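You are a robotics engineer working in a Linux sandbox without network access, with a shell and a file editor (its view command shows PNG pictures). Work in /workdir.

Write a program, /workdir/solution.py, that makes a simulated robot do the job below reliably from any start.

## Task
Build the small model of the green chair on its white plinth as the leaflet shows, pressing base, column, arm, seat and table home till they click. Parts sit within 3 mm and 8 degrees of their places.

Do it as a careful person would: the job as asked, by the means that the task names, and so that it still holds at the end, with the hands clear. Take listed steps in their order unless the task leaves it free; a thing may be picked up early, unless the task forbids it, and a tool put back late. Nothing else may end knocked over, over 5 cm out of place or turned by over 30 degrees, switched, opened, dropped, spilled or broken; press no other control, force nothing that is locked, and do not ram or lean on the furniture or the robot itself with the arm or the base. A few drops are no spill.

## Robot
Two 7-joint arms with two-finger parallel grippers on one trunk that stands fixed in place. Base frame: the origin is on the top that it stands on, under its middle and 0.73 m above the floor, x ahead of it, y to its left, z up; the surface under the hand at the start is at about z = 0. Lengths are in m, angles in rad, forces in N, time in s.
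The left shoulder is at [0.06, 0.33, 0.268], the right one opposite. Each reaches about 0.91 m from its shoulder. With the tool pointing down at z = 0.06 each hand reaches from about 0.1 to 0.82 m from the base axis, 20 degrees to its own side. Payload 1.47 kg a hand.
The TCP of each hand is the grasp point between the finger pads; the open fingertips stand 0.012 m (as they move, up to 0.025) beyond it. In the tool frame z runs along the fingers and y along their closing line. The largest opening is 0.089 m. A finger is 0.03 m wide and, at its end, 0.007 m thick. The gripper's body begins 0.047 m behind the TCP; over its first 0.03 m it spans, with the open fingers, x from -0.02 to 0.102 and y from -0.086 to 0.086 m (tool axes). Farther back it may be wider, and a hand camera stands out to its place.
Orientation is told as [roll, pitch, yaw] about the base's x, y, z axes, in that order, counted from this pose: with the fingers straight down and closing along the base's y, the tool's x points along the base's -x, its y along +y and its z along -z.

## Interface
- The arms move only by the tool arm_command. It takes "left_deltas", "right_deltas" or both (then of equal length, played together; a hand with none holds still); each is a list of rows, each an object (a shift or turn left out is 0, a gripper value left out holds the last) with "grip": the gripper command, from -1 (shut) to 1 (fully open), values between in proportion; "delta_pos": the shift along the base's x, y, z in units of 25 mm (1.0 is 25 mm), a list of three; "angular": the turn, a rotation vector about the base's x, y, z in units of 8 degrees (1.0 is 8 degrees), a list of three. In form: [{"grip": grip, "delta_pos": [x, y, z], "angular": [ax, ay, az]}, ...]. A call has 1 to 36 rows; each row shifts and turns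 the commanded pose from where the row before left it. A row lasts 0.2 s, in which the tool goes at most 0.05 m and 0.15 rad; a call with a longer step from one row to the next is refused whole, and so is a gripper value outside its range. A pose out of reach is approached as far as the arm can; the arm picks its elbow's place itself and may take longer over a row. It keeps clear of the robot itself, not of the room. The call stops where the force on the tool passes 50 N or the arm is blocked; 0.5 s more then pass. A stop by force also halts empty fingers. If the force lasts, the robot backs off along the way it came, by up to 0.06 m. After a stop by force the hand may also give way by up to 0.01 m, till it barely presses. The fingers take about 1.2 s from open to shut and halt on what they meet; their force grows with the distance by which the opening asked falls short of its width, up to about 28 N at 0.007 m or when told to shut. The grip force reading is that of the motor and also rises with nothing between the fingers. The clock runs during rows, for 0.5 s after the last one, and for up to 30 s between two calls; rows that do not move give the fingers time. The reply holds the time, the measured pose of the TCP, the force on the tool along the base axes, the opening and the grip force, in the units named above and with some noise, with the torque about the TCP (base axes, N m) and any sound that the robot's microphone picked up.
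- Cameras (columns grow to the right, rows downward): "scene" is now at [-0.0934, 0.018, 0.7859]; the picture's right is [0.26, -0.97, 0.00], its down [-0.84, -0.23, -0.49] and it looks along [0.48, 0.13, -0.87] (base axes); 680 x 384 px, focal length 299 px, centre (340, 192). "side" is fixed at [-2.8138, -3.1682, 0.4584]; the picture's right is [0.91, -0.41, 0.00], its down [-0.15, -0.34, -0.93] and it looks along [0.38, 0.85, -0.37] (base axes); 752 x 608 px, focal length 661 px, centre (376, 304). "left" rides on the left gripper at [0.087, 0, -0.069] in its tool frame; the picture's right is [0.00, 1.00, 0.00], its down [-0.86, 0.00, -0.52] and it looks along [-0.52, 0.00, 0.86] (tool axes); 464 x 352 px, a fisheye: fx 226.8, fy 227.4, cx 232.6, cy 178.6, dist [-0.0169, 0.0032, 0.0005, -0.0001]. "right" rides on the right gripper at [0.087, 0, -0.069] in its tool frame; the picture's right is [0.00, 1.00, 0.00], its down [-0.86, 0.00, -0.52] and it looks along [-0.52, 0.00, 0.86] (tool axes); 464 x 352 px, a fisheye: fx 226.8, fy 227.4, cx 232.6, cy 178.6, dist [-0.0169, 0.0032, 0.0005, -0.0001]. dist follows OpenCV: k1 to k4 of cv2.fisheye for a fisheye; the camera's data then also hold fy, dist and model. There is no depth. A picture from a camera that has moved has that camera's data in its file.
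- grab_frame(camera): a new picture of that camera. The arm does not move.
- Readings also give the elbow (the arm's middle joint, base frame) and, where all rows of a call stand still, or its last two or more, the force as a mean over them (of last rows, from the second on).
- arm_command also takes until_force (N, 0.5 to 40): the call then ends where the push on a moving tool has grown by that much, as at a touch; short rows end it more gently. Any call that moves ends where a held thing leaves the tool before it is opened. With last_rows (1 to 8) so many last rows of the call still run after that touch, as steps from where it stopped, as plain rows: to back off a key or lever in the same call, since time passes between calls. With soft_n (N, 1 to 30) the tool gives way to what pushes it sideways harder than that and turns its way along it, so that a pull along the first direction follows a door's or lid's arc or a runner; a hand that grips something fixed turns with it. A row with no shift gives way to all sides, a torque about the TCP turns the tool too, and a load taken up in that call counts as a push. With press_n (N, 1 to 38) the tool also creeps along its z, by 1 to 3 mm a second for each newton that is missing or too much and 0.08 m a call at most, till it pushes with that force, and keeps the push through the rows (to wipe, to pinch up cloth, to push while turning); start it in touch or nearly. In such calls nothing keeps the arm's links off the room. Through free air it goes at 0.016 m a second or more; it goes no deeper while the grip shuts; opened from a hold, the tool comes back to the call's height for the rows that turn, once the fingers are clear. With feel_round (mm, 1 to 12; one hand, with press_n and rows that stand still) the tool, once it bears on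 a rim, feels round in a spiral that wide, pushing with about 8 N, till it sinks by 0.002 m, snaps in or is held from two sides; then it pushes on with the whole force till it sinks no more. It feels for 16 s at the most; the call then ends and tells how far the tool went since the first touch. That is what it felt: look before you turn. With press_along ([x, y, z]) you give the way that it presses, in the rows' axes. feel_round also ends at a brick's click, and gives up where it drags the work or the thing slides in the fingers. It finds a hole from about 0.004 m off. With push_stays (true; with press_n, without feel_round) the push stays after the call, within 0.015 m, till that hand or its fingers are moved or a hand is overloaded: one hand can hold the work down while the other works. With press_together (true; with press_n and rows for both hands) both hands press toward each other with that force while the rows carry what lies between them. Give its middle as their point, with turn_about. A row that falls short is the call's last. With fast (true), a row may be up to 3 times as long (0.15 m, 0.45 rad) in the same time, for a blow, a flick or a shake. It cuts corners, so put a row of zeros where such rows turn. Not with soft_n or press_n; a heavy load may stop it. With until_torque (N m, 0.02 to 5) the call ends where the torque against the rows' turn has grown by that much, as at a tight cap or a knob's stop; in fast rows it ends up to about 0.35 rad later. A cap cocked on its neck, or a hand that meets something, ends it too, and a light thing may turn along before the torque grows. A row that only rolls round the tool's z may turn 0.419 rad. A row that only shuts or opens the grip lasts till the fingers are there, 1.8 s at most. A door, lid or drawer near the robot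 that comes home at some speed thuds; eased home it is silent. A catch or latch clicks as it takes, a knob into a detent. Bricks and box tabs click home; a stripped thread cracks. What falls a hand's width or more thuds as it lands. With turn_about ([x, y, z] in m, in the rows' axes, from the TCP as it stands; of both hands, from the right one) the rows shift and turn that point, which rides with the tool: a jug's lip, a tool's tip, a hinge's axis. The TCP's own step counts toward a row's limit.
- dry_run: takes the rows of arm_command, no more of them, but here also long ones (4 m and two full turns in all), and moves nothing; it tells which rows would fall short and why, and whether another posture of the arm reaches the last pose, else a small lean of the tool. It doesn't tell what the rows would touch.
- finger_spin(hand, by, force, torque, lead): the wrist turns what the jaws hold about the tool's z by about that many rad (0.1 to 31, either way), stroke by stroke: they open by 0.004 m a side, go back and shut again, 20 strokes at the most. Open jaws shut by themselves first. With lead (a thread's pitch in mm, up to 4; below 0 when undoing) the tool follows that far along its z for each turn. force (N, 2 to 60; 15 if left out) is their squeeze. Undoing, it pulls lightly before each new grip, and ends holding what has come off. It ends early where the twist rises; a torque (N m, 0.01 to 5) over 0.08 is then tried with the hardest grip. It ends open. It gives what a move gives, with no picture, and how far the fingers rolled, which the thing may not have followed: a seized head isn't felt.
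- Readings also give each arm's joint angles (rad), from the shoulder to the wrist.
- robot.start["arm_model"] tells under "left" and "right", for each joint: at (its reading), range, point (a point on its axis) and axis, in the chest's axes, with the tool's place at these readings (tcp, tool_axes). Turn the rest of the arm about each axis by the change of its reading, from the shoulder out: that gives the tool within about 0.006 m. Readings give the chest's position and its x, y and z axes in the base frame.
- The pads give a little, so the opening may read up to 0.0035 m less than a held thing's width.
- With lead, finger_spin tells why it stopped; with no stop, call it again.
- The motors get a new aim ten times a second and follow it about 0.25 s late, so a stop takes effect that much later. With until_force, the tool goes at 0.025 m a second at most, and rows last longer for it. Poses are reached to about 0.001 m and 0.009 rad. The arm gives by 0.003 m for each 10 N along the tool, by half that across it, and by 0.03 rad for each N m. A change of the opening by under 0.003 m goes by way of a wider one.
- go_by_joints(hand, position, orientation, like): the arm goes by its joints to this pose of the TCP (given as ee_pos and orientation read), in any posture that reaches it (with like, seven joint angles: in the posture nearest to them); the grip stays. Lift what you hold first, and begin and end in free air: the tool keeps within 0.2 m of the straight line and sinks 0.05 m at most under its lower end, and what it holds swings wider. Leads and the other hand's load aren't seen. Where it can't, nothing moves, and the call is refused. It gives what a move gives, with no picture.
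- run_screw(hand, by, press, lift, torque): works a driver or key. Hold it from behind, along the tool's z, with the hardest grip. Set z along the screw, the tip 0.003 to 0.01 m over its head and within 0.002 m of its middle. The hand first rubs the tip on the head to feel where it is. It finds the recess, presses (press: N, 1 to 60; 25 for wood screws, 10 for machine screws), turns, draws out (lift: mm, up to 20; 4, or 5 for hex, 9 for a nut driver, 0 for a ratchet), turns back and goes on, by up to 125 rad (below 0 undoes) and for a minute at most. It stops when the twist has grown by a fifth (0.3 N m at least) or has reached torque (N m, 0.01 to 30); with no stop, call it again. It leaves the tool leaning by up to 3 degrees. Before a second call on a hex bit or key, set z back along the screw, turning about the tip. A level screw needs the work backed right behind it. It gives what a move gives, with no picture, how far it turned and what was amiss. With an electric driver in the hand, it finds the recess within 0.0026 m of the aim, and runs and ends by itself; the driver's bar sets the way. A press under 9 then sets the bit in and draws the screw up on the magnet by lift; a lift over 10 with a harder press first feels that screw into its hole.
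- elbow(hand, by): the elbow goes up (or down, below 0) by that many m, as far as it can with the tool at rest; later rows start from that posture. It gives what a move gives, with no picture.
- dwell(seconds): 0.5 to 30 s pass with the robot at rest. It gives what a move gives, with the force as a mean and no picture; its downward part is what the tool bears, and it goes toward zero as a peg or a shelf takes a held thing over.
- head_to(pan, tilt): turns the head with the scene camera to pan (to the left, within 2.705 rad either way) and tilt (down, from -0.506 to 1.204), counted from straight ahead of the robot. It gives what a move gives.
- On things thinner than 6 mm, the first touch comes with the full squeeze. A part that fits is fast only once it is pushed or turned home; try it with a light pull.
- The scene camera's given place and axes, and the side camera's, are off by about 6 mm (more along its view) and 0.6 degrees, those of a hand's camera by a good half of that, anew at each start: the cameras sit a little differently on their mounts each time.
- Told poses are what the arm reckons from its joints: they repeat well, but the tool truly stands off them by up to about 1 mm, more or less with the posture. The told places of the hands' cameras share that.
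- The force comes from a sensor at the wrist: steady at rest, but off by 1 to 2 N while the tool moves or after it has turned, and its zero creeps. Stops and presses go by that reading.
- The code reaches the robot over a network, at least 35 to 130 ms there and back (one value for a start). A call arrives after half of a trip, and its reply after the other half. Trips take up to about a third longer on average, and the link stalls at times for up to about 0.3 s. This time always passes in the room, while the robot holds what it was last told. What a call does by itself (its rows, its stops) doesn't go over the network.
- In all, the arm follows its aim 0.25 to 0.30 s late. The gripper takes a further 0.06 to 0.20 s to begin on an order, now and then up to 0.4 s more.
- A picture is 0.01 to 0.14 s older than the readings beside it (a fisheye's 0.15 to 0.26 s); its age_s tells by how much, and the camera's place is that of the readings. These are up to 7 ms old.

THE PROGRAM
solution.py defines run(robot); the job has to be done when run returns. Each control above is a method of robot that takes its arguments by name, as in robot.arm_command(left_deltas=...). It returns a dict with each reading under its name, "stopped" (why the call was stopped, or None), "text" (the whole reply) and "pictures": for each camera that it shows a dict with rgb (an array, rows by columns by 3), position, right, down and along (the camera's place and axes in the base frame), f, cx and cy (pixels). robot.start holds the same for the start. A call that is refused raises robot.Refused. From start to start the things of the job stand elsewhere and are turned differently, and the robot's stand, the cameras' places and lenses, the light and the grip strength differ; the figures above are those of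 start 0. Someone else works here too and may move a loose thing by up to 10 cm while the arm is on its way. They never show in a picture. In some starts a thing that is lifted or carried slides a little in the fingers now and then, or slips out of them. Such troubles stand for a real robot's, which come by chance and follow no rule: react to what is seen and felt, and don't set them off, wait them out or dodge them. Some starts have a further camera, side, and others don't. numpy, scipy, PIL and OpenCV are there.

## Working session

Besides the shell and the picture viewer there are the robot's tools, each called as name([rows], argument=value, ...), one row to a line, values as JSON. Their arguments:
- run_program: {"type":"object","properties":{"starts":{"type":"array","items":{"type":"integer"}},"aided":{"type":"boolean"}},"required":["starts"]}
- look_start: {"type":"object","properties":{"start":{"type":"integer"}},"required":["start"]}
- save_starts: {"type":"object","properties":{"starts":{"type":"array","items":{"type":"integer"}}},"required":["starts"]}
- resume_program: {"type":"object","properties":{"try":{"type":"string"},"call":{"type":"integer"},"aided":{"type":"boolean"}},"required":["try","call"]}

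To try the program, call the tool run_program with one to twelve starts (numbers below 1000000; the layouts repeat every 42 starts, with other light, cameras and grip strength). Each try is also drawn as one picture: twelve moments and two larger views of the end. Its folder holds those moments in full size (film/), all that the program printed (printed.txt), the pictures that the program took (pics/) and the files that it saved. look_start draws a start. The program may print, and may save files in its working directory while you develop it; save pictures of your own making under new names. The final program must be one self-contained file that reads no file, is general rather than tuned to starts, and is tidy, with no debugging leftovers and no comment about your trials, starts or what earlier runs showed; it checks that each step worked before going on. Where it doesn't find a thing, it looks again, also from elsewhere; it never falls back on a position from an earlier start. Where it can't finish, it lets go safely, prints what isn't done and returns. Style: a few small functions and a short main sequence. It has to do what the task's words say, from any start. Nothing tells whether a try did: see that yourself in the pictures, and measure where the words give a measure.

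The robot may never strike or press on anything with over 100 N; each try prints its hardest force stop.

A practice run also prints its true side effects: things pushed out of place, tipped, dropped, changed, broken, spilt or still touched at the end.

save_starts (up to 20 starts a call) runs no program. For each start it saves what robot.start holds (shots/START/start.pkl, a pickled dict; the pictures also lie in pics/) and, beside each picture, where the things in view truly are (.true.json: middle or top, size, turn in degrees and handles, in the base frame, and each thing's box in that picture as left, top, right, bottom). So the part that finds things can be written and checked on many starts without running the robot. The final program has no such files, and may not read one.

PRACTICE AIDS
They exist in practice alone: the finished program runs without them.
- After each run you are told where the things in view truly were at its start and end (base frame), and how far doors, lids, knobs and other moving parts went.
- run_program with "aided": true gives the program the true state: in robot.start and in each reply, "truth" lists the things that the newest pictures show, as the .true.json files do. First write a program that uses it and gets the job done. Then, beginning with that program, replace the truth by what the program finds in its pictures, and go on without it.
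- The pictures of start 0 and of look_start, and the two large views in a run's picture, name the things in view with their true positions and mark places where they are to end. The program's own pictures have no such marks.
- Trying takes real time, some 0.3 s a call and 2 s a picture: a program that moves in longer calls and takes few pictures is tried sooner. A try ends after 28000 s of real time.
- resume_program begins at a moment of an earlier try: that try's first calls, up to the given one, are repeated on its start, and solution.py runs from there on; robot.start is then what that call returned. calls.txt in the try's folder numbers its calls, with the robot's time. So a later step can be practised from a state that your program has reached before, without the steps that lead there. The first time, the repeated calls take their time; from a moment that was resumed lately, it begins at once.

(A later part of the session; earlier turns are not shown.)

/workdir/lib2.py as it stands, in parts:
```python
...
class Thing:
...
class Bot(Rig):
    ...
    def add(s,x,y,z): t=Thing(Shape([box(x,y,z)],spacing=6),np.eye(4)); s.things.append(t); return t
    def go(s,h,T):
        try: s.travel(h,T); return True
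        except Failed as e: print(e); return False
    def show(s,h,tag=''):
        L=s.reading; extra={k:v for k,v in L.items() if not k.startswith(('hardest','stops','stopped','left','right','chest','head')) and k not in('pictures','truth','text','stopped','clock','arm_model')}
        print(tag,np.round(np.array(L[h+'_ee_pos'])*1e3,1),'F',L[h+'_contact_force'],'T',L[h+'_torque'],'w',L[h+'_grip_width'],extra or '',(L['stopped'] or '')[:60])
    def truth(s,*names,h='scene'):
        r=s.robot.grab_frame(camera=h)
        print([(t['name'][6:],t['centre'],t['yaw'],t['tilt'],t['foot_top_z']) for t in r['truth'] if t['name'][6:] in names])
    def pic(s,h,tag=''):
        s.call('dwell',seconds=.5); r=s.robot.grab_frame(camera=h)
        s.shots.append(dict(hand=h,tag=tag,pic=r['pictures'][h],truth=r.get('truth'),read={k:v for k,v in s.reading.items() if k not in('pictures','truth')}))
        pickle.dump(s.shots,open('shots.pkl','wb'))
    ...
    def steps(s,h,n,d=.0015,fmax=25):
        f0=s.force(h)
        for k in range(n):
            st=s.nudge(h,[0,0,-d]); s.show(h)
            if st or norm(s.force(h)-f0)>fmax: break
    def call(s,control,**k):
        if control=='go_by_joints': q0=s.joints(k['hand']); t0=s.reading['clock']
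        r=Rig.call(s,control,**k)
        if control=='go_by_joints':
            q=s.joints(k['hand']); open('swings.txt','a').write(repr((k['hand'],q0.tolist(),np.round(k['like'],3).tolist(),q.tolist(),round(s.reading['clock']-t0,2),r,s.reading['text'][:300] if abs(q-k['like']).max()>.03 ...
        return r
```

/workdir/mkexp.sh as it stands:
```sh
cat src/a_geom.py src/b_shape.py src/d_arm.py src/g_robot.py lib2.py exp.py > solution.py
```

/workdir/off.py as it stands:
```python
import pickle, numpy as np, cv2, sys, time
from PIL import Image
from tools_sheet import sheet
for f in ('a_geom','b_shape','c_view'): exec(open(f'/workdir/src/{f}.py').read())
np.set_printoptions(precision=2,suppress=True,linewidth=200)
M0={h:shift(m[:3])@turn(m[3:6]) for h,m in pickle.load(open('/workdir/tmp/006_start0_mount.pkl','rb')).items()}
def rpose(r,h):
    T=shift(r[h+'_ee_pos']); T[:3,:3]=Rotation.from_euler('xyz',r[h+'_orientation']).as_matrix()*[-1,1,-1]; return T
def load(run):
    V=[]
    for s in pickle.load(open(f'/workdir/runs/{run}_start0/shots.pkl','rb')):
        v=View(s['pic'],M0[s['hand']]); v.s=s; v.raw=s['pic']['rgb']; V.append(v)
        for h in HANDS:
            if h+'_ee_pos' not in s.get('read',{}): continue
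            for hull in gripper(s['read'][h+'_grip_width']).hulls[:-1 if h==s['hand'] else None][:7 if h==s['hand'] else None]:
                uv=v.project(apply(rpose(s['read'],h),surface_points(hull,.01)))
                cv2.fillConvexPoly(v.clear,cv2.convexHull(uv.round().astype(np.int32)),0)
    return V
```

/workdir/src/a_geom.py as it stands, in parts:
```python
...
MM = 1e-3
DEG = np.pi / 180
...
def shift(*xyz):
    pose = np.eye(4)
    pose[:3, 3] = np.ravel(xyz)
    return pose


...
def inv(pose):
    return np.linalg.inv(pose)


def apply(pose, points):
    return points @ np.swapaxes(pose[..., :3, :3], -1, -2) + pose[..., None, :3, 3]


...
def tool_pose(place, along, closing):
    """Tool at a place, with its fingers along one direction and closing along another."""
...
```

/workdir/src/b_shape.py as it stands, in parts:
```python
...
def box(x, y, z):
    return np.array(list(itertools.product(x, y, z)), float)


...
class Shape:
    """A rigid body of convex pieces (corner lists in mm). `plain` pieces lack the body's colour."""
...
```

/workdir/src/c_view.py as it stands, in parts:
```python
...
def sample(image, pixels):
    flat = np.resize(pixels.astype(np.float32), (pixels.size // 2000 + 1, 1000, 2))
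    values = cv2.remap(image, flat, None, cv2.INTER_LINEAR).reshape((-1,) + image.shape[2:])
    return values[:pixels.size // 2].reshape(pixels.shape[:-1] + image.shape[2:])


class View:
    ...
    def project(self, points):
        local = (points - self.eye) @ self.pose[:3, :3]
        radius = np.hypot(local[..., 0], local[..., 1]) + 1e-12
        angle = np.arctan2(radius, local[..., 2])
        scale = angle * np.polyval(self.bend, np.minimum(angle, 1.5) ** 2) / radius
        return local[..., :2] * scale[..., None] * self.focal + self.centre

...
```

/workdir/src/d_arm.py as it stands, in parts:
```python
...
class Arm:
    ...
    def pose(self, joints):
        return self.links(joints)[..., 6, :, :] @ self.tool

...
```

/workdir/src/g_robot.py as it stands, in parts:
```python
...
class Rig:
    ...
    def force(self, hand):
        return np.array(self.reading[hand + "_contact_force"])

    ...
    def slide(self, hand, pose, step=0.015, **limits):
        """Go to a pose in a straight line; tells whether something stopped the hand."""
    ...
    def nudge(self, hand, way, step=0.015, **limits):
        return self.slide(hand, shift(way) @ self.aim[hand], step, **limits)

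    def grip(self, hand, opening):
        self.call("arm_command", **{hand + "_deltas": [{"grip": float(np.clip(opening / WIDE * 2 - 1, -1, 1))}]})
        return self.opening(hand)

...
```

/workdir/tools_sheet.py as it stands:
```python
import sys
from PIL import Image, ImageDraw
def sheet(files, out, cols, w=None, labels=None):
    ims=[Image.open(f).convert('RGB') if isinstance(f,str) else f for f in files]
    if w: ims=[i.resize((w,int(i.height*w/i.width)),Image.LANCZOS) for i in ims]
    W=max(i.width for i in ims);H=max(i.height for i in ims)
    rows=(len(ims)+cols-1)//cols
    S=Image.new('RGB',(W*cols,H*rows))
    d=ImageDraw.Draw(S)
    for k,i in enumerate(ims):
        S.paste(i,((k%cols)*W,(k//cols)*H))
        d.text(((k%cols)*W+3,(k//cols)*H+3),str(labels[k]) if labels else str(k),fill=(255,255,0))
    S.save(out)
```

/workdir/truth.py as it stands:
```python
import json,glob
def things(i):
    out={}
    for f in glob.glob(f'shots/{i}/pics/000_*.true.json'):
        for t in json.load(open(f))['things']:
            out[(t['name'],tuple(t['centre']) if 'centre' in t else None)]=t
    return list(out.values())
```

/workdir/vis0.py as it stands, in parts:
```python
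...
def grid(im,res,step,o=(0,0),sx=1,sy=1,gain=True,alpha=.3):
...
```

resume_program(try="019_start0", call=370, aided=true)

```text
start 0: the program ran to its end; ended at 480 s after 30 calls; force stops 0; side effects: model table is still touched; picture: runs/020_start0/film.png
truly, at the start (base frame, m): model castor middle [0.177, 0.325, 0.011], turned -102.0 degrees; model castor middle [0.279, 0.225, 0.011], turned 33.0 degrees; model castor middle [0.163, -0.056, 0.011], turned -21.0 degrees; model castor middle [0.239, 0.105, 0.024], turned 111.0 degrees; model castor middle [0.157, 0.253, 0.011], turned -165.0 degrees; model tablet middle [0.276, -0.086, 0.03], turned -90.0 degrees; model bottle middle [0.224, 0.179, 0.035], turned -9.0 degrees; model sign middle [0.228, -0.086, 0.027], turned -90.0 degrees; model star base middle [0.439, -0.164, 0.022], turned -93.0 degrees; model column middle [0.34, 0.443, 0.051], turned -91.0 degrees; model swing arm middle [0.128, 0.104, 0.043], turned -117.0 degrees; model seat middle [0.445, 0.361, 0.077], turned -91.0 degrees; model table middle [0.272, -0.216, 0.027], turned -90.0 degrees; leaflet middle [0.635, 0.104, 0.133], turned -90.0 degrees; model parts board middle [0.377, 0.372, 0.014], turned -91.0 degrees; castor strip middle [0.239, 0.104, 0.007], turned -90.0 degrees
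truly, at the end (base frame, m): model castor middle [0.489, 0.104, 0.027], turned -114.0 degrees; model castor middle [0.344, 0.057, 0.027], turned 126.0 degrees; model tablet middle [0.276, -0.086, 0.03], turned -90.0 degrees; model bottle middle [0.224, 0.179, 0.035], turned -9.0 degrees; model sign middle [0.31, 0.104, 0.031], turned -90.0 degrees; model star base middle [0.417, 0.104, 0.054], turned -90.0 degrees; model swing arm middle [0.37, 0.133, 0.155], turned -90.0 degrees; model seat middle [0.415, 0.104, 0.18], turned -90.0 degrees; model table middle [0.36, -0.15, 0.359], turned 135.0 degrees; board marker middle [0.342, -0.339, 0.071], turned -90.0 degrees; lamp post middle [0.434, -0.401, 0.097], turned -90.0 degrees; model table rest middle [0.274, -0.169, 0.014], turned -90.0 degrees; board marker middle [0.342, -0.399, 0.071], turned -90.0 degrees; small bottle middle [0.254, -0.376, 0.083], turned -90.0 degrees; leaflet middle [0.635, 0.104, 0.133], turned -90.0 degrees; marker board middle [0.389, -0.371, 0.018], turned -90.0 degrees
truly, parts that move: display table bottle holder slides from 0 (shut) to 86 (open) mm: 0 at the start, 0 to 0 on the way, 0 at the end
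the right arm finds no free way
[('table', [0.36, -0.15, 0.359], 135.0, 0, [0.351, 0.367])]
```

```bash
cd /workdir; tail -1 runs/020_start0/calls.txt; cat > tmp/k.py <<'E'
import sys; sys.path.insert(0,'.')
from off import *
V=load('019')[:3]+load('020')
print([(i,v.s['hand'][0],v.s['tag']) for i,v in enumerate(V)])
sheet([Image.fromarray(v.raw) for v in V],'tmp/s.png',4,w=380)
E
python tmp/k.py
```

```text
400 480.3 s grab_frame
[(0, 'l', 'seat over'), (1, 'l', 'seat set'), (2, 'r', 'table pre'), (3, 'l', 'table 20'), (4, 'l', 'table 20'), (5, 'l', 'table 20'), (6, 'l', 'table 20'), (7, 'l', 'table 20'), (8, 'l', 'table 20'), (9, 'l', 'table 20'), (10, 'l', 'table 20'), (11, 'r', 'table own')]
```

View /workdir/tmp/s.png

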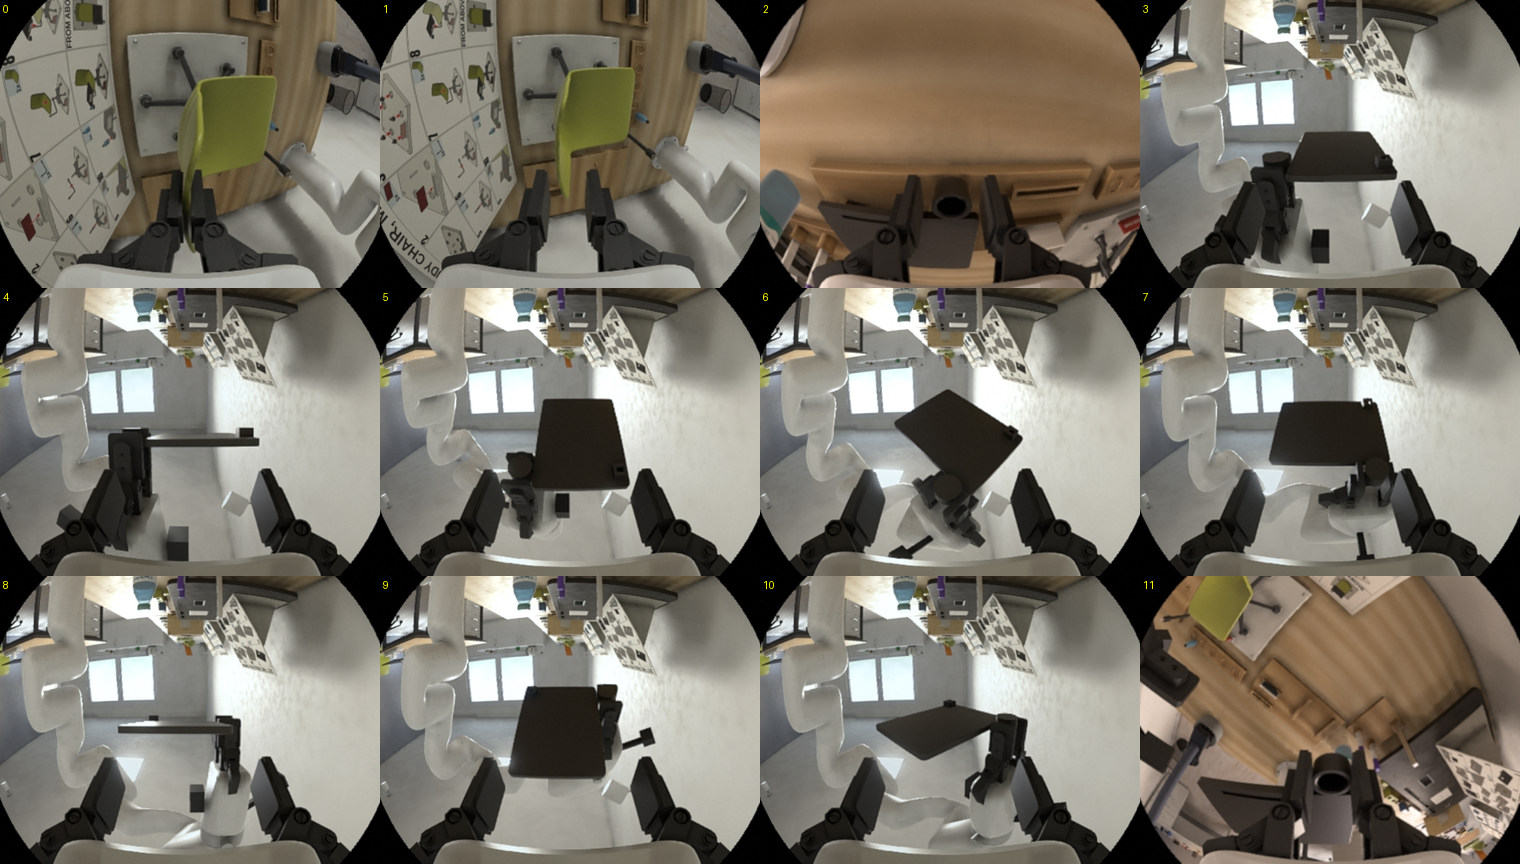

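```bash
cd /workdir; cat >> off.py <<'E'
def rect(v,T,o,ex,ey,nx,ny,res):
    a,b=np.meshgrid((np.arange(nx)-(nx-1)/2)*res,(np.arange(ny)-(ny-1)/2)*res)
    return sample(v.raw,v.project(apply(T,np.array(o)+a[...,None]*ex+b[...,None]*ey)))
from vis0 import grid
E
cat > tmp/k.py <<'E'
import sys; sys.path.insert(0,'.')
from off import *
V=load('020')
rel=tool_pose([-.0505-.005,.0485,-.004+.0245+.0008],-Z,Y)
T=[rpose(v.s['read'],'right')@inv(rel) for v in V]
out=[grid(rect(V[i],T[i],[.05,.053,-.004],X,Y,400,400,.0001),.0001,.005,(.05,.053),gain=.35,alpha=.2) for i in (2,3,4)]
out+=[grid(rect(V[1],T[1],[.05,.055,0],X,-Z,400,300,.0001),.0001,.005,(.05,0),1,-1,gain=.5,alpha=.2)]
out+=[grid(rect(V[2],T[2],[0,0,.003],X,Y,400,400,.0004),.0004,.01,(0,0),gain=.4,alpha=.2)]
out+=[grid(rect(V[8],T[8],[-.05,.048,.008],X,Y,400,400,.0001),.0001,.005,(-.05,.048),gain=.4,alpha=.2)]
sheet(out,'tmp/s.png',3)
E
python tmp/k.py
```

```text
(no output)
```

View /workdir/tmp/s.png

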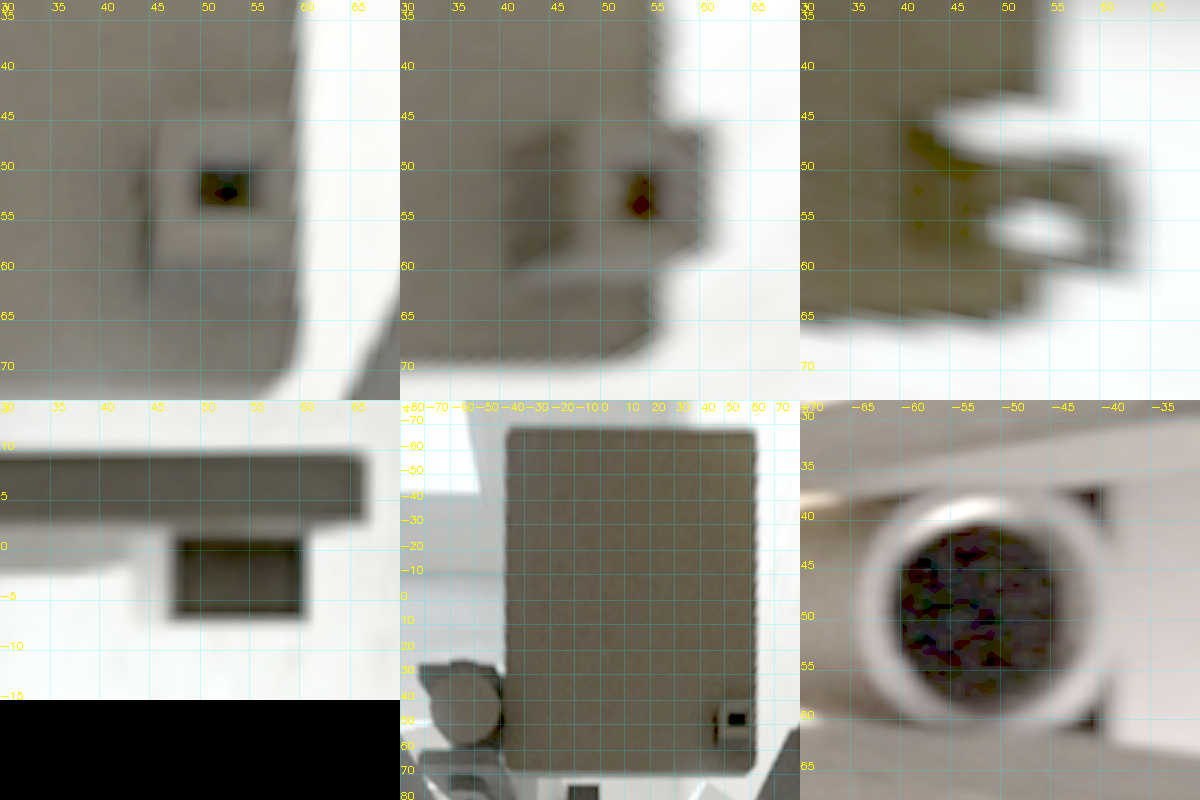

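```bash
cd /workdir
cat > exp.py <<'E'
def run(robot):
    b=Bot(robot); h='right'
    b.add((330,500),(20,190),(0,76)); b.add((320,340),(154,174),(0,205)); b.add((340,480),(45,165),(0,145)); b.add((460,495),(45,165),(0,240))
    rel=shift(-.0535,-.055,.0065)@tool_pose([-.0505-.005,.0485,-.004+.0245+.0008],-Z,Y)
    b.go(h,shift(.3295,.164,.30)@rel); b.slide(h,shift(.3295,.164,.203)@rel); b.truth('table'); b.pic(h,'table over')
    for k in range(12):
        b.nudge(h,[0,0,-.0015]); b.show(h)
        if 'heard' in b.reading: break
    else:
        b.truth('table'); return
    b.truth('table'); b.grip(h,.04); b.nudge(h,[0,0,.06]); b.truth('table')
E
sh mkexp.sh
```

```text
(no output)
```

resume_program(try="020_start0", call=399, aided=true)

```text
start 0: the program ran to its end; ended at 495 s after 18 calls; force stops 0; side effects: model table is still touched; picture: runs/021_start0/film.png
truly, at the start (base frame, m): model castor middle [0.177, 0.325, 0.011], turned -102.0 degrees; model castor middle [0.279, 0.225, 0.011], turned 33.0 degrees; model castor middle [0.163, -0.056, 0.011], turned -21.0 degrees; model castor middle [0.239, 0.105, 0.024], turned 111.0 degrees; model castor middle [0.157, 0.253, 0.011], turned -165.0 degrees; model tablet middle [0.276, -0.086, 0.03], turned -90.0 degrees; model bottle middle [0.224, 0.179, 0.035], turned -9.0 degrees; model sign middle [0.228, -0.086, 0.027], turned -90.0 degrees; model star base middle [0.439, -0.164, 0.022], turned -93.0 degrees; model column middle [0.34, 0.443, 0.051], turned -91.0 degrees; model swing arm middle [0.128, 0.104, 0.043], turned -117.0 degrees; model seat middle [0.445, 0.361, 0.077], turned -91.0 degrees; model table middle [0.272, -0.216, 0.027], turned -90.0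 degrees; leaflet middle [0.635, 0.104, 0.133], turned -90.0 degrees; model parts board middle [0.377, 0.372, 0.014], turned -91.0 degrees; castor strip middle [0.239, 0.104, 0.007], turned -90.0 degrees
truly, at the end (base frame, m): model castor middle [0.433, 0.028, 0.027], turned -169.0 degrees; model castor middle [0.345, 0.151, 0.027], turned -22.0 degrees; model castor middle [0.344, 0.057, 0.027], turned 126.0 degrees; model tablet middle [0.276, -0.086, 0.03], turned -90.0 degrees; model bottle middle [0.224, 0.179, 0.035], turned -9.0 degrees; model sign middle [0.31, 0.104, 0.031], turned -90.0 degrees; model star base middle [0.417, 0.104, 0.054], turned -90.0 degrees; model swing arm middle [0.37, 0.133, 0.155], turned -90.0 degrees; model seat middle [0.414, 0.104, 0.18], turned -90.0 degrees; model table middle [0.275, 0.11, 0.199], turned -89.0 degrees; castor strip middle [0.239, 0.104, 0.007], turned -90.0 degrees; model parts board middle [0.377, 0.372, 0.014], turned -91.0 degrees; model table rest middle [0.274, -0.169, 0.014], turned -90.0 degrees; leaflet middle [0.635, 0.104, 0.133], turned -90.0 degrees
[('table', [0.275, 0.109, 0.21], -90.0, 0, [0.201, 0.218])]
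 [220.4 157.6 229.4] F [0.0, -0.1, -0.1] T [0.03, 0.03, 0.0] w 0.0263  
 [220.4 158.  227.9] F [-0.4, 0.2, 0.9] T [-0.02, -0.09, -0.01] w 0.0263  
 [220.5 157.4 226.1] F [-0.2, -0.3, 1.0] T [0.06, -0.08, -0.01] w 0.0263  
 [220.6 157.4 225.1] F [-0.6, -0.5, 0.9] T [0.07, -0.13, -0.02] w 0.0263  
 [220.6 157.4 223.6] F [-0.1, 0.3, 0.8] T [-0.02, -0.08, 0.0] w 0.0263  
 [220.5 157.3 221.7] F [-0.1, -0.2, 0.9] T [0.06, -0.08, 0.01] w 0.0263  
 [220.6 157.6 220.5] F [-0.1, -0.2, 0.8] T [0.05, -0.08, -0.01] w 0.0263  
 [220.8 157.5 218.9] F [0.3, -0.2, 0.0] T [0.08, 0.05, 0.02] w 0.0263  
 [220.8 157.7 217.7] F [-0.3, 0.2, 0.7] T [0.08, -0.14, 0.06] w 0.0263  
 [220.7 157.8 216. ] F [0.1, 0.5, 0.8] T [0.05, -0.1, 0.06] w 0.0263  
 [220.7 158.1 215. ] F [0.0, 0.8, 0.9] T [0.04, -0.1, 0.09] w 0.0263  
 [220.4 157.3 213.1] F [0.1, 1.0, 0.7] T [0.09, -0.15, 0.14] w 0.0263  
[('table', [0.275, 0.11, 0.199], -89.0, 8, [0.181, 0.216])]
```

```bash
cd /workdir
cat > exp.py <<'E'
def run(robot):
    b=Bot(robot); h='right'
    b.add((330,500),(20,190),(0,76)); b.add((320,340),(154,174),(0,205)); b.add((340,480),(45,165),(0,145)); b.add((460,495),(45,165),(0,240))
    rel=shift(-.0535,-.055,.0065)@tool_pose([-.0505-.005,.0485,-.004+.0245+.0008],-Z,Y)
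    b.go(h,shift(.3295,.164,.30)@rel); b.slide(h,shift(.3295,.164,.203)@rel)
    def feel():
        b.call('dwell',seconds=.6); return b.force(h)
    f0=feel(); out=''
    for dx in (-1.6,-.8,0,.8,1.6):
        for dy in (-1.6,-.8,0,.8,1.6):
            b.slide(h,shift(.3295+dx*MM,.164+dy*MM,.203)@rel); b.nudge(h,[0,0,-.005]); f=feel()-f0; p=b.pose(h)[:3,3]*1e3
            out+='(%.1f %.1f %.1f|%4.1f %4.1f %4.1f) '%(p[0]-220,p[1]-157,p[2]-225,*f); b.nudge(h,[0,0,.005])
        out+='\n'
    open('map.txt','w').write(out); b.truth('table')
E
sh mkexp.sh
```

```text
(no output)
```

resume_program(try="020_start0", call=399, aided=true)

```text
start 0: the program ran to its end; ended at 574 s after 104 calls; force stops 0; side effects: model table is still touched; picture: runs/022_start0/film.png
truly, at the start (base frame, m): model castor middle [0.177, 0.325, 0.011], turned -102.0 degrees; model castor middle [0.279, 0.225, 0.011], turned 33.0 degrees; model castor middle [0.163, -0.056, 0.011], turned -21.0 degrees; model castor middle [0.239, 0.105, 0.024], turned 111.0 degrees; model castor middle [0.157, 0.253, 0.011], turned -165.0 degrees; model tablet middle [0.276, -0.086, 0.03], turned -90.0 degrees; model bottle middle [0.224, 0.179, 0.035], turned -9.0 degrees; model sign middle [0.228, -0.086, 0.027], turned -90.0 degrees; model star base middle [0.439, -0.164, 0.022], turned -93.0 degrees; model column middle [0.34, 0.443, 0.051], turned -91.0 degrees; model swing arm middle [0.128, 0.104, 0.043], turned -117.0 degrees; model seat middle [0.445, 0.361, 0.077], turned -91.0 degrees; model table middle [0.272, -0.216, 0.027], turned -90.0 degrees; leaflet middle [0.635, 0.104, 0.133], turned -90.0 degrees; model parts board middle [0.377, 0.372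, 0.014], turned -91.0 degrees; castor strip middle [0.239, 0.104, 0.007], turned -90.0 degrees
truly, at the end (base frame, m): model castor middle [0.433, 0.028, 0.027], turned -169.0 degrees; model castor middle [0.345, 0.151, 0.027], turned -22.0 degrees; model castor middle [0.344, 0.057, 0.027], turned 126.0 degrees; model tablet middle [0.276, -0.086, 0.03], turned -90.0 degrees; model bottle middle [0.224, 0.179, 0.035], turned -9.0 degrees; model sign middle [0.31, 0.104, 0.031], turned -90.0 degrees; model star base middle [0.417, 0.104, 0.054], turned -90.0 degrees; model swing arm middle [0.37, 0.133, 0.155], turned -90.0 degrees; model seat middle [0.414, 0.104, 0.18], turned -90.0 degrees; model table middle [0.277, 0.111, 0.211], turned -90.0 degrees; castor strip middle [0.239, 0.104, 0.007], turned -90.0 degrees; model parts board middle [0.377, 0.372, 0.014], turned -91.0 degrees; model table rest middle [0.274, -0.169, 0.014], turned -90.0 degrees; leaflet middle [0.635, 0.104, 0.133], turned -90.0 degrees
[('table', [0.277, 0.111, 0.211], -90.0, 2, [0.201, 0.221])]
```

```bash
cd /workdir; cat runs/022_start0/map.txt
```

```text
(-1.4 -0.9 0.8|-0.2  0.4  1.0) (-1.3 -0.4 0.6|-0.1  0.2  0.6) (-1.0 -0.1 0.9|-0.5  0.0 -0.5) (-1.3 1.3 0.3|-0.2  0.3  0.1) (-1.1 1.7 0.8|-0.4  0.3 -0.3) 
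(-0.4 -1.2 0.4|-0.2  0.4  0.4) (-0.8 -0.3 0.7|-0.2 -0.1 -0.2) (-0.2 0.8 0.4| 0.1  0.2  0.5) (-0.1 0.9 0.7|-0.2 -0.2  0.0) (-0.4 2.0 0.8|-0.4  0.1  0.0) 
(0.3 -0.8 0.4|-0.4  0.3  0.1) (0.2 -0.3 0.5| 0.2  0.0 -0.4) (0.6 0.7 0.6| 0.0  0.1 -0.1) (0.1 1.5 0.6|-0.2 -0.1  0.1) (0.6 1.9 0.4|-0.2  0.2  0.3) 
(1.3 -0.9 0.5|-0.1  0.0  0.0) (0.9 0.0 0.8|-0.5  0.2  0.4) (0.8 0.5 0.4|-0.6  0.0 -0.3) (1.5 1.9 1.0|-0.1  0.4 -0.5) (1.5 1.9 0.3|-0.4  0.1  0.0) 
(1.9 -1.2 0.6|-0.3  0.4 -0.2) (2.0 -0.2 0.8|-0.2  0.3 -0.1) (1.8 0.1 0.6|-0.5 -0.2 -0.3) (1.8 0.8 0.4|-0.3  0.5 -0.3) (1.9 2.3 0.5|-0.2  0.3 -0.2) 
```

```bash
cd /workdir; sed -n 343,372p runs/019_start0/calls.txt | tr '\n' ';'; cat > exp.py <<'E'
def run(robot):
    b=Bot(robot); h='right'
    b.add((330,500),(20,190),(0,76)); b.add((320,340),(154,174),(0,205)); b.add((340,480),(45,165),(0,145)); b.add((460,495),(45,165),(0,240))
    be=45*DEG; z=-np.array([np.sin(be),0,np.cos(be)]); x=np.cross(Y,z)
    P=shift(.272,-.2155,.027); rel=tool_pose(np.array([-.0365,.0485,.008])+x*.0165+z*(.022-.0245),z,Y); G=P@rel
    b.grip(h,.034); b.go(h,shift(0,0,.06)@G); b.slide(h,shift(0,0,.004)@G,until_force=4); b.nudge(h,[0,0,-.009],.001,until_force=1.5); b.show(h); print(G[:3,3]); b.pic(h,'table pre')
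    b.grip(h,0); b.show(h); rel=inv(P)@b.pose(h); b.nudge(h,[0,0,.15]); b.truth('table'); b.pic(h,'table own')
    rel=shift(-.0543,-.0547,.0065)@rel
    t=Thing(Shape([box((-118,10),(-124,15),(-2,15))],spacing=8),P); b.things.append(t); b.loads[h]=(t,rel)
    b.go(h,shift(.3295,.168,.25)@rel); b.slide(h,shift(.3295,.168,.205)@rel); b.truth('table'); b.pic(h,'table over')
    b.steps(h,12,.0015,8); b.truth('table'); b.nudge(h,[0,0,.02]); b.truth('table')
E
sh mkexp.sh; python fake.py "{'left':[-0.387, -0.357, 0.301, 1.39, 0.12, 2.09, -0.044],'right':[0,-0.5,0,1.6,0,1.9,0]}" 2>&1 | grep -v " F "
```

```text
343 416.7 s go_by_joints;344 419.7 s arm_command;345 419.7 s grab_frame;346 420.8 s dwell;347 420.9 s grab_frame;348 423.0 s arm_command;349 423.0 s grab_frame;350 425.5 s arm_command;351 425.6 s grab_frame;352 426.8 s arm_command;353 428.3 s arm_command;354 428.4 s grab_frame;355 429.5 s dwell;356 429.5 s grab_frame;357 431.6 s go_by_joints;358 433.3 s arm_command;359 436.7 s go_by_joints;360 439.7 s arm_command;361 440.7 s dwell;362 440.8 s grab_frame;363 442.2 s arm_command;364 445.0 s arm_command;365 445.0 s grab_frame;366 447.2 s go_by_joints;367 449.0 s arm_command;368 450.1 s dwell;369 450.1 s grab_frame;370 450.9 s go_by_joints;371 451.0 s grab_frame;[ 0.22560051 -0.167       0.04843503]
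[]
[]
[]
[]
```

resume_program(try="019_start0", call=357, aided=true)

```text
start 0: the program ran to its end; ended at 464 s after 31 calls; force stops 0; side effects: model table is still touched; picture: runs/023_start0/film.png
truly, at the start (base frame, m): model castor middle [0.177, 0.325, 0.011], turned -102.0 degrees; model castor middle [0.279, 0.225, 0.011], turned 33.0 degrees; model castor middle [0.163, -0.056, 0.011], turned -21.0 degrees; model castor middle [0.239, 0.105, 0.024], turned 111.0 degrees; model castor middle [0.157, 0.253, 0.011], turned -165.0 degrees; model tablet middle [0.276, -0.086, 0.03], turned -90.0 degrees; model bottle middle [0.224, 0.179, 0.035], turned -9.0 degrees; model sign middle [0.228, -0.086, 0.027], turned -90.0 degrees; model star base middle [0.439, -0.164, 0.022], turned -93.0 degrees; model column middle [0.34, 0.443, 0.051], turned -91.0 degrees; model swing arm middle [0.128, 0.104, 0.043], turned -117.0 degrees; model seat middle [0.445, 0.361, 0.077], turned -91.0 degrees; model table middle [0.272, -0.216, 0.027], turned -90.0 degrees; leaflet middle [0.635, 0.104, 0.133], turned -90.0 degrees; model parts board middle [0.377, 0.372, 0.014], turned -91.0 degrees; castor strip middle [0.239, 0.104, 0.007], turned -90.0 degrees
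truly, at the end (base frame, m): model tablet middle [0.276, -0.086, 0.03], turned -90.0 degrees; model bottle middle [0.224, 0.179, 0.035], turned -9.0 degrees; model sign middle [0.31, 0.104, 0.031], turned -90.0 degrees; model star base middle [0.417, 0.104, 0.054], turned -90.0 degrees; model column middle [0.409, 0.104, 0.089], turned 1.0 degrees; model swing arm middle [0.37, 0.133, 0.164], turned -90.0 degrees; model seat middle [0.487, 0.104, 0.107], turned -90.0 degrees; model table middle [0.278, 0.112, 0.211], turned -90.0 degrees; castor strip middle [0.239, 0.104, 0.007], turned -90.0 degrees; model parts board middle [0.377, 0.372, 0.014], turned -91.0 degrees; model table rest middle [0.274, -0.169, 0.014], turned -90.0 degrees; leaflet middle [0.635, 0.104, 0.133], turned -90.0 degrees
truly, parts that move: display table bottle holder slides from 0 (shut) to 86 (open) mm: 0 at the start, 0 to 0 on the way, 0 at the end
 [ 225.6 -167.2   47.7] F [-0.3, 0.2, 0.0] T [-0.02, -0.03, 0.02] w 0.0346  stopped in row 7 (right hand): the force on the tool changed
[ 0.22560051 -0.167       0.04843503]
 [ 225.6 -167.2   47.7] F [-0.2, 0.2, 0.2] T [-0.04, -0.03, 0.03] w 0.0263  
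[('table', [0.272, -0.215, 0.177], -90.0, 0, [0.169, 0.185])]
[('table', [0.275, 0.113, 0.212], -90.0, 0, [0.203, 0.22])]
 [228.8 161.  230.5] F [-0.2, 0.1, -0.4] T [0.0, 0.0, 0.01] w 0.0263  
 [228.9 161.6 229.3] F [-0.2, -0.5, -0.2] T [0.07, -0.03, -0.05] w 0.0263  
 [228.9 161.7 227.5] F [-0.3, 0.0, -0.1] T [0.03, -0.05, 0.0] w 0.0263  
 [229.3 161.7 226.5] F [0.0, -0.3, 0.5] T [0.03, -0.11, -0.03] w 0.0263  
 [229.6 161.7 225.1] F [0.1, -0.9, 1.6] T [0.02, -0.2, -0.09] w 0.0263  
 [229.2 161.4 223.5] F [0.5, -0.9, 2.4] T [0.07, -0.31, -0.09] w 0.0263  
 [229.3 161.4 221.7] F [1.8, -1.1, -0.7] T [0.01, -0.04, -0.11] w 0.0263  
 [229.4 161.7 220.4] F [1.3, -1.6, 0.1] T [0.02, -0.13, -0.18] w 0.0263  
 [229.3 161.9 219.5] F [0.2, -1.2, 1.4] T [-0.06, -0.15, -0.14] w 0.0263  
 [229.3 161.1 218.1] F [1.5, -1.1, 2.0] T [-0.11, -0.17, -0.1] w 0.0263 {'heard': 'snap'} 
 [229.1 161.9 217.6] F [0.0, -2.2, 3.6] T [-0.2, -0.23, -0.22] w 0.0263  
 [228.7 162.1 216.6] F [-0.5, -1.9, 5.4] T [-0.26, -0.24, -0.21] w 0.0263  
[('table', [0.275, 0.113, 0.198], -90.0, 1, [0.188, 0.207])]
[('table', [0.278, 0.112, 0.211], -90.0, 1, [0.201, 0.22])]
```

```bash
cd /workdir
python - <<'E'
from truth import *
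import numpy as np
for i in range(42):
    T=things(i); D={t['name']:t for t in T}; s=D.get('model seat'); tb=D.get('model table'); cs=[t for t in T if t['name']=='model castor']
    py=D['castor strip']['centre'][1] if 'castor strip' in D else 0
    f=lambda t: '(%d,%d,%d y%d t%d)'%(t['centre'][0]*1e3,(t['centre'][1]-py)*1e3,t['centre'][2]*1e3,(t['yaw']+270)%360-180,t['tilt']) if t else None
    near=[f(c) for c in cs if any(o and np.hypot(*np.subtract(c['centre'],o['centre'])[:2])<.095 for o in(s,tb,D.get('model star base')))]
    if s['tilt']>0 or tb['tilt']>0 or len(cs)!=5 or near: print(i,'seat',f(s) if s['tilt'] else '','tab',f(tb) if tb['tilt'] else '',len(cs),*near)
E
```

```text
1 seat (429,247,68 y-102 t21) tab  5
2 seat (422,342,69 y-105 t49) tab (133,-106,19 y82 t11) 5
3 seat (352,391,70 y-171 t21) tab  5
4 seat (398,144,70 y-166 t17) tab (228,-300,22 y80 t13) 5
5 seat  tab (317,43,22 y-80 t8) 5
6 seat (404,368,72 y-174 t22) tab (142,-159,18 y87 t10) 4
8 seat (460,296,70 y-82 t16) tab  5
9 seat (532,792,60 y-178 t6) tab (167,171,20 y-1 t11) 5
10 seat (429,294,73 y111 t10) tab  4
12 seat (372,241,70 y-82 t57) tab  5
13 seat (416,348,68 y-80 t23) tab (158,-143,19 y28 t7) 5
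14 seat  tab (207,-205,17 y-84 t14) 5
15 seat (366,140,75 y-52 t28) tab  5
16 seat (379,266,70 y176 t17) tab  5
17 seat (273,260,71 y168 t22) tab  5
18 seat (448,304,70 y179 t15) tab  5
19 seat (400,138,69 y-96 t53) tab  5
20 seat (447,188,72 y-29 t32) tab  5
21 seat (410,217,75 y-111 t31) tab  5
22 seat (414,386,70 y-45 t21) tab  5
23 seat (459,-49,74 y108 t17) tab  5
24 seat (451,144,75 y-96 t15) tab  5
25 seat (345,138,75 y-75 t7) tab  5
26 seat (408,239,65 y-179 t6) tab  5
28 seat (384,236,67 y0 t8) tab  5
30 seat (447,429,70 y-68 t6) tab  5
31 seat (410,484,70 y-170 t18) tab (207,1,17 y-91 t15) 5
32 seat (408,246,70 y-83 t66) tab  5
33 seat (392,322,73 y-91 t36) tab (210,-237,22 y-2 t14) 5
34 seat (475,275,60 y7 t30) tab (199,-344,17 y74 t9) 5
35 seat (465,315,71 y85 t6) tab  5
36 seat (414,194,71 y-11 t15) tab (208,-328,19 y-5 t11) 5
37 seat (438,328,66 y-20 t4) tab (180,-114,10 y47 t1) 5
39 seat (401,205,72 y-28 t31) tab (248,-310,22 y75 t14) 5
40 seat (428,394,70 y86 t17) tab  5
41 seat (521,635,61 y5 t38) tab  5
```

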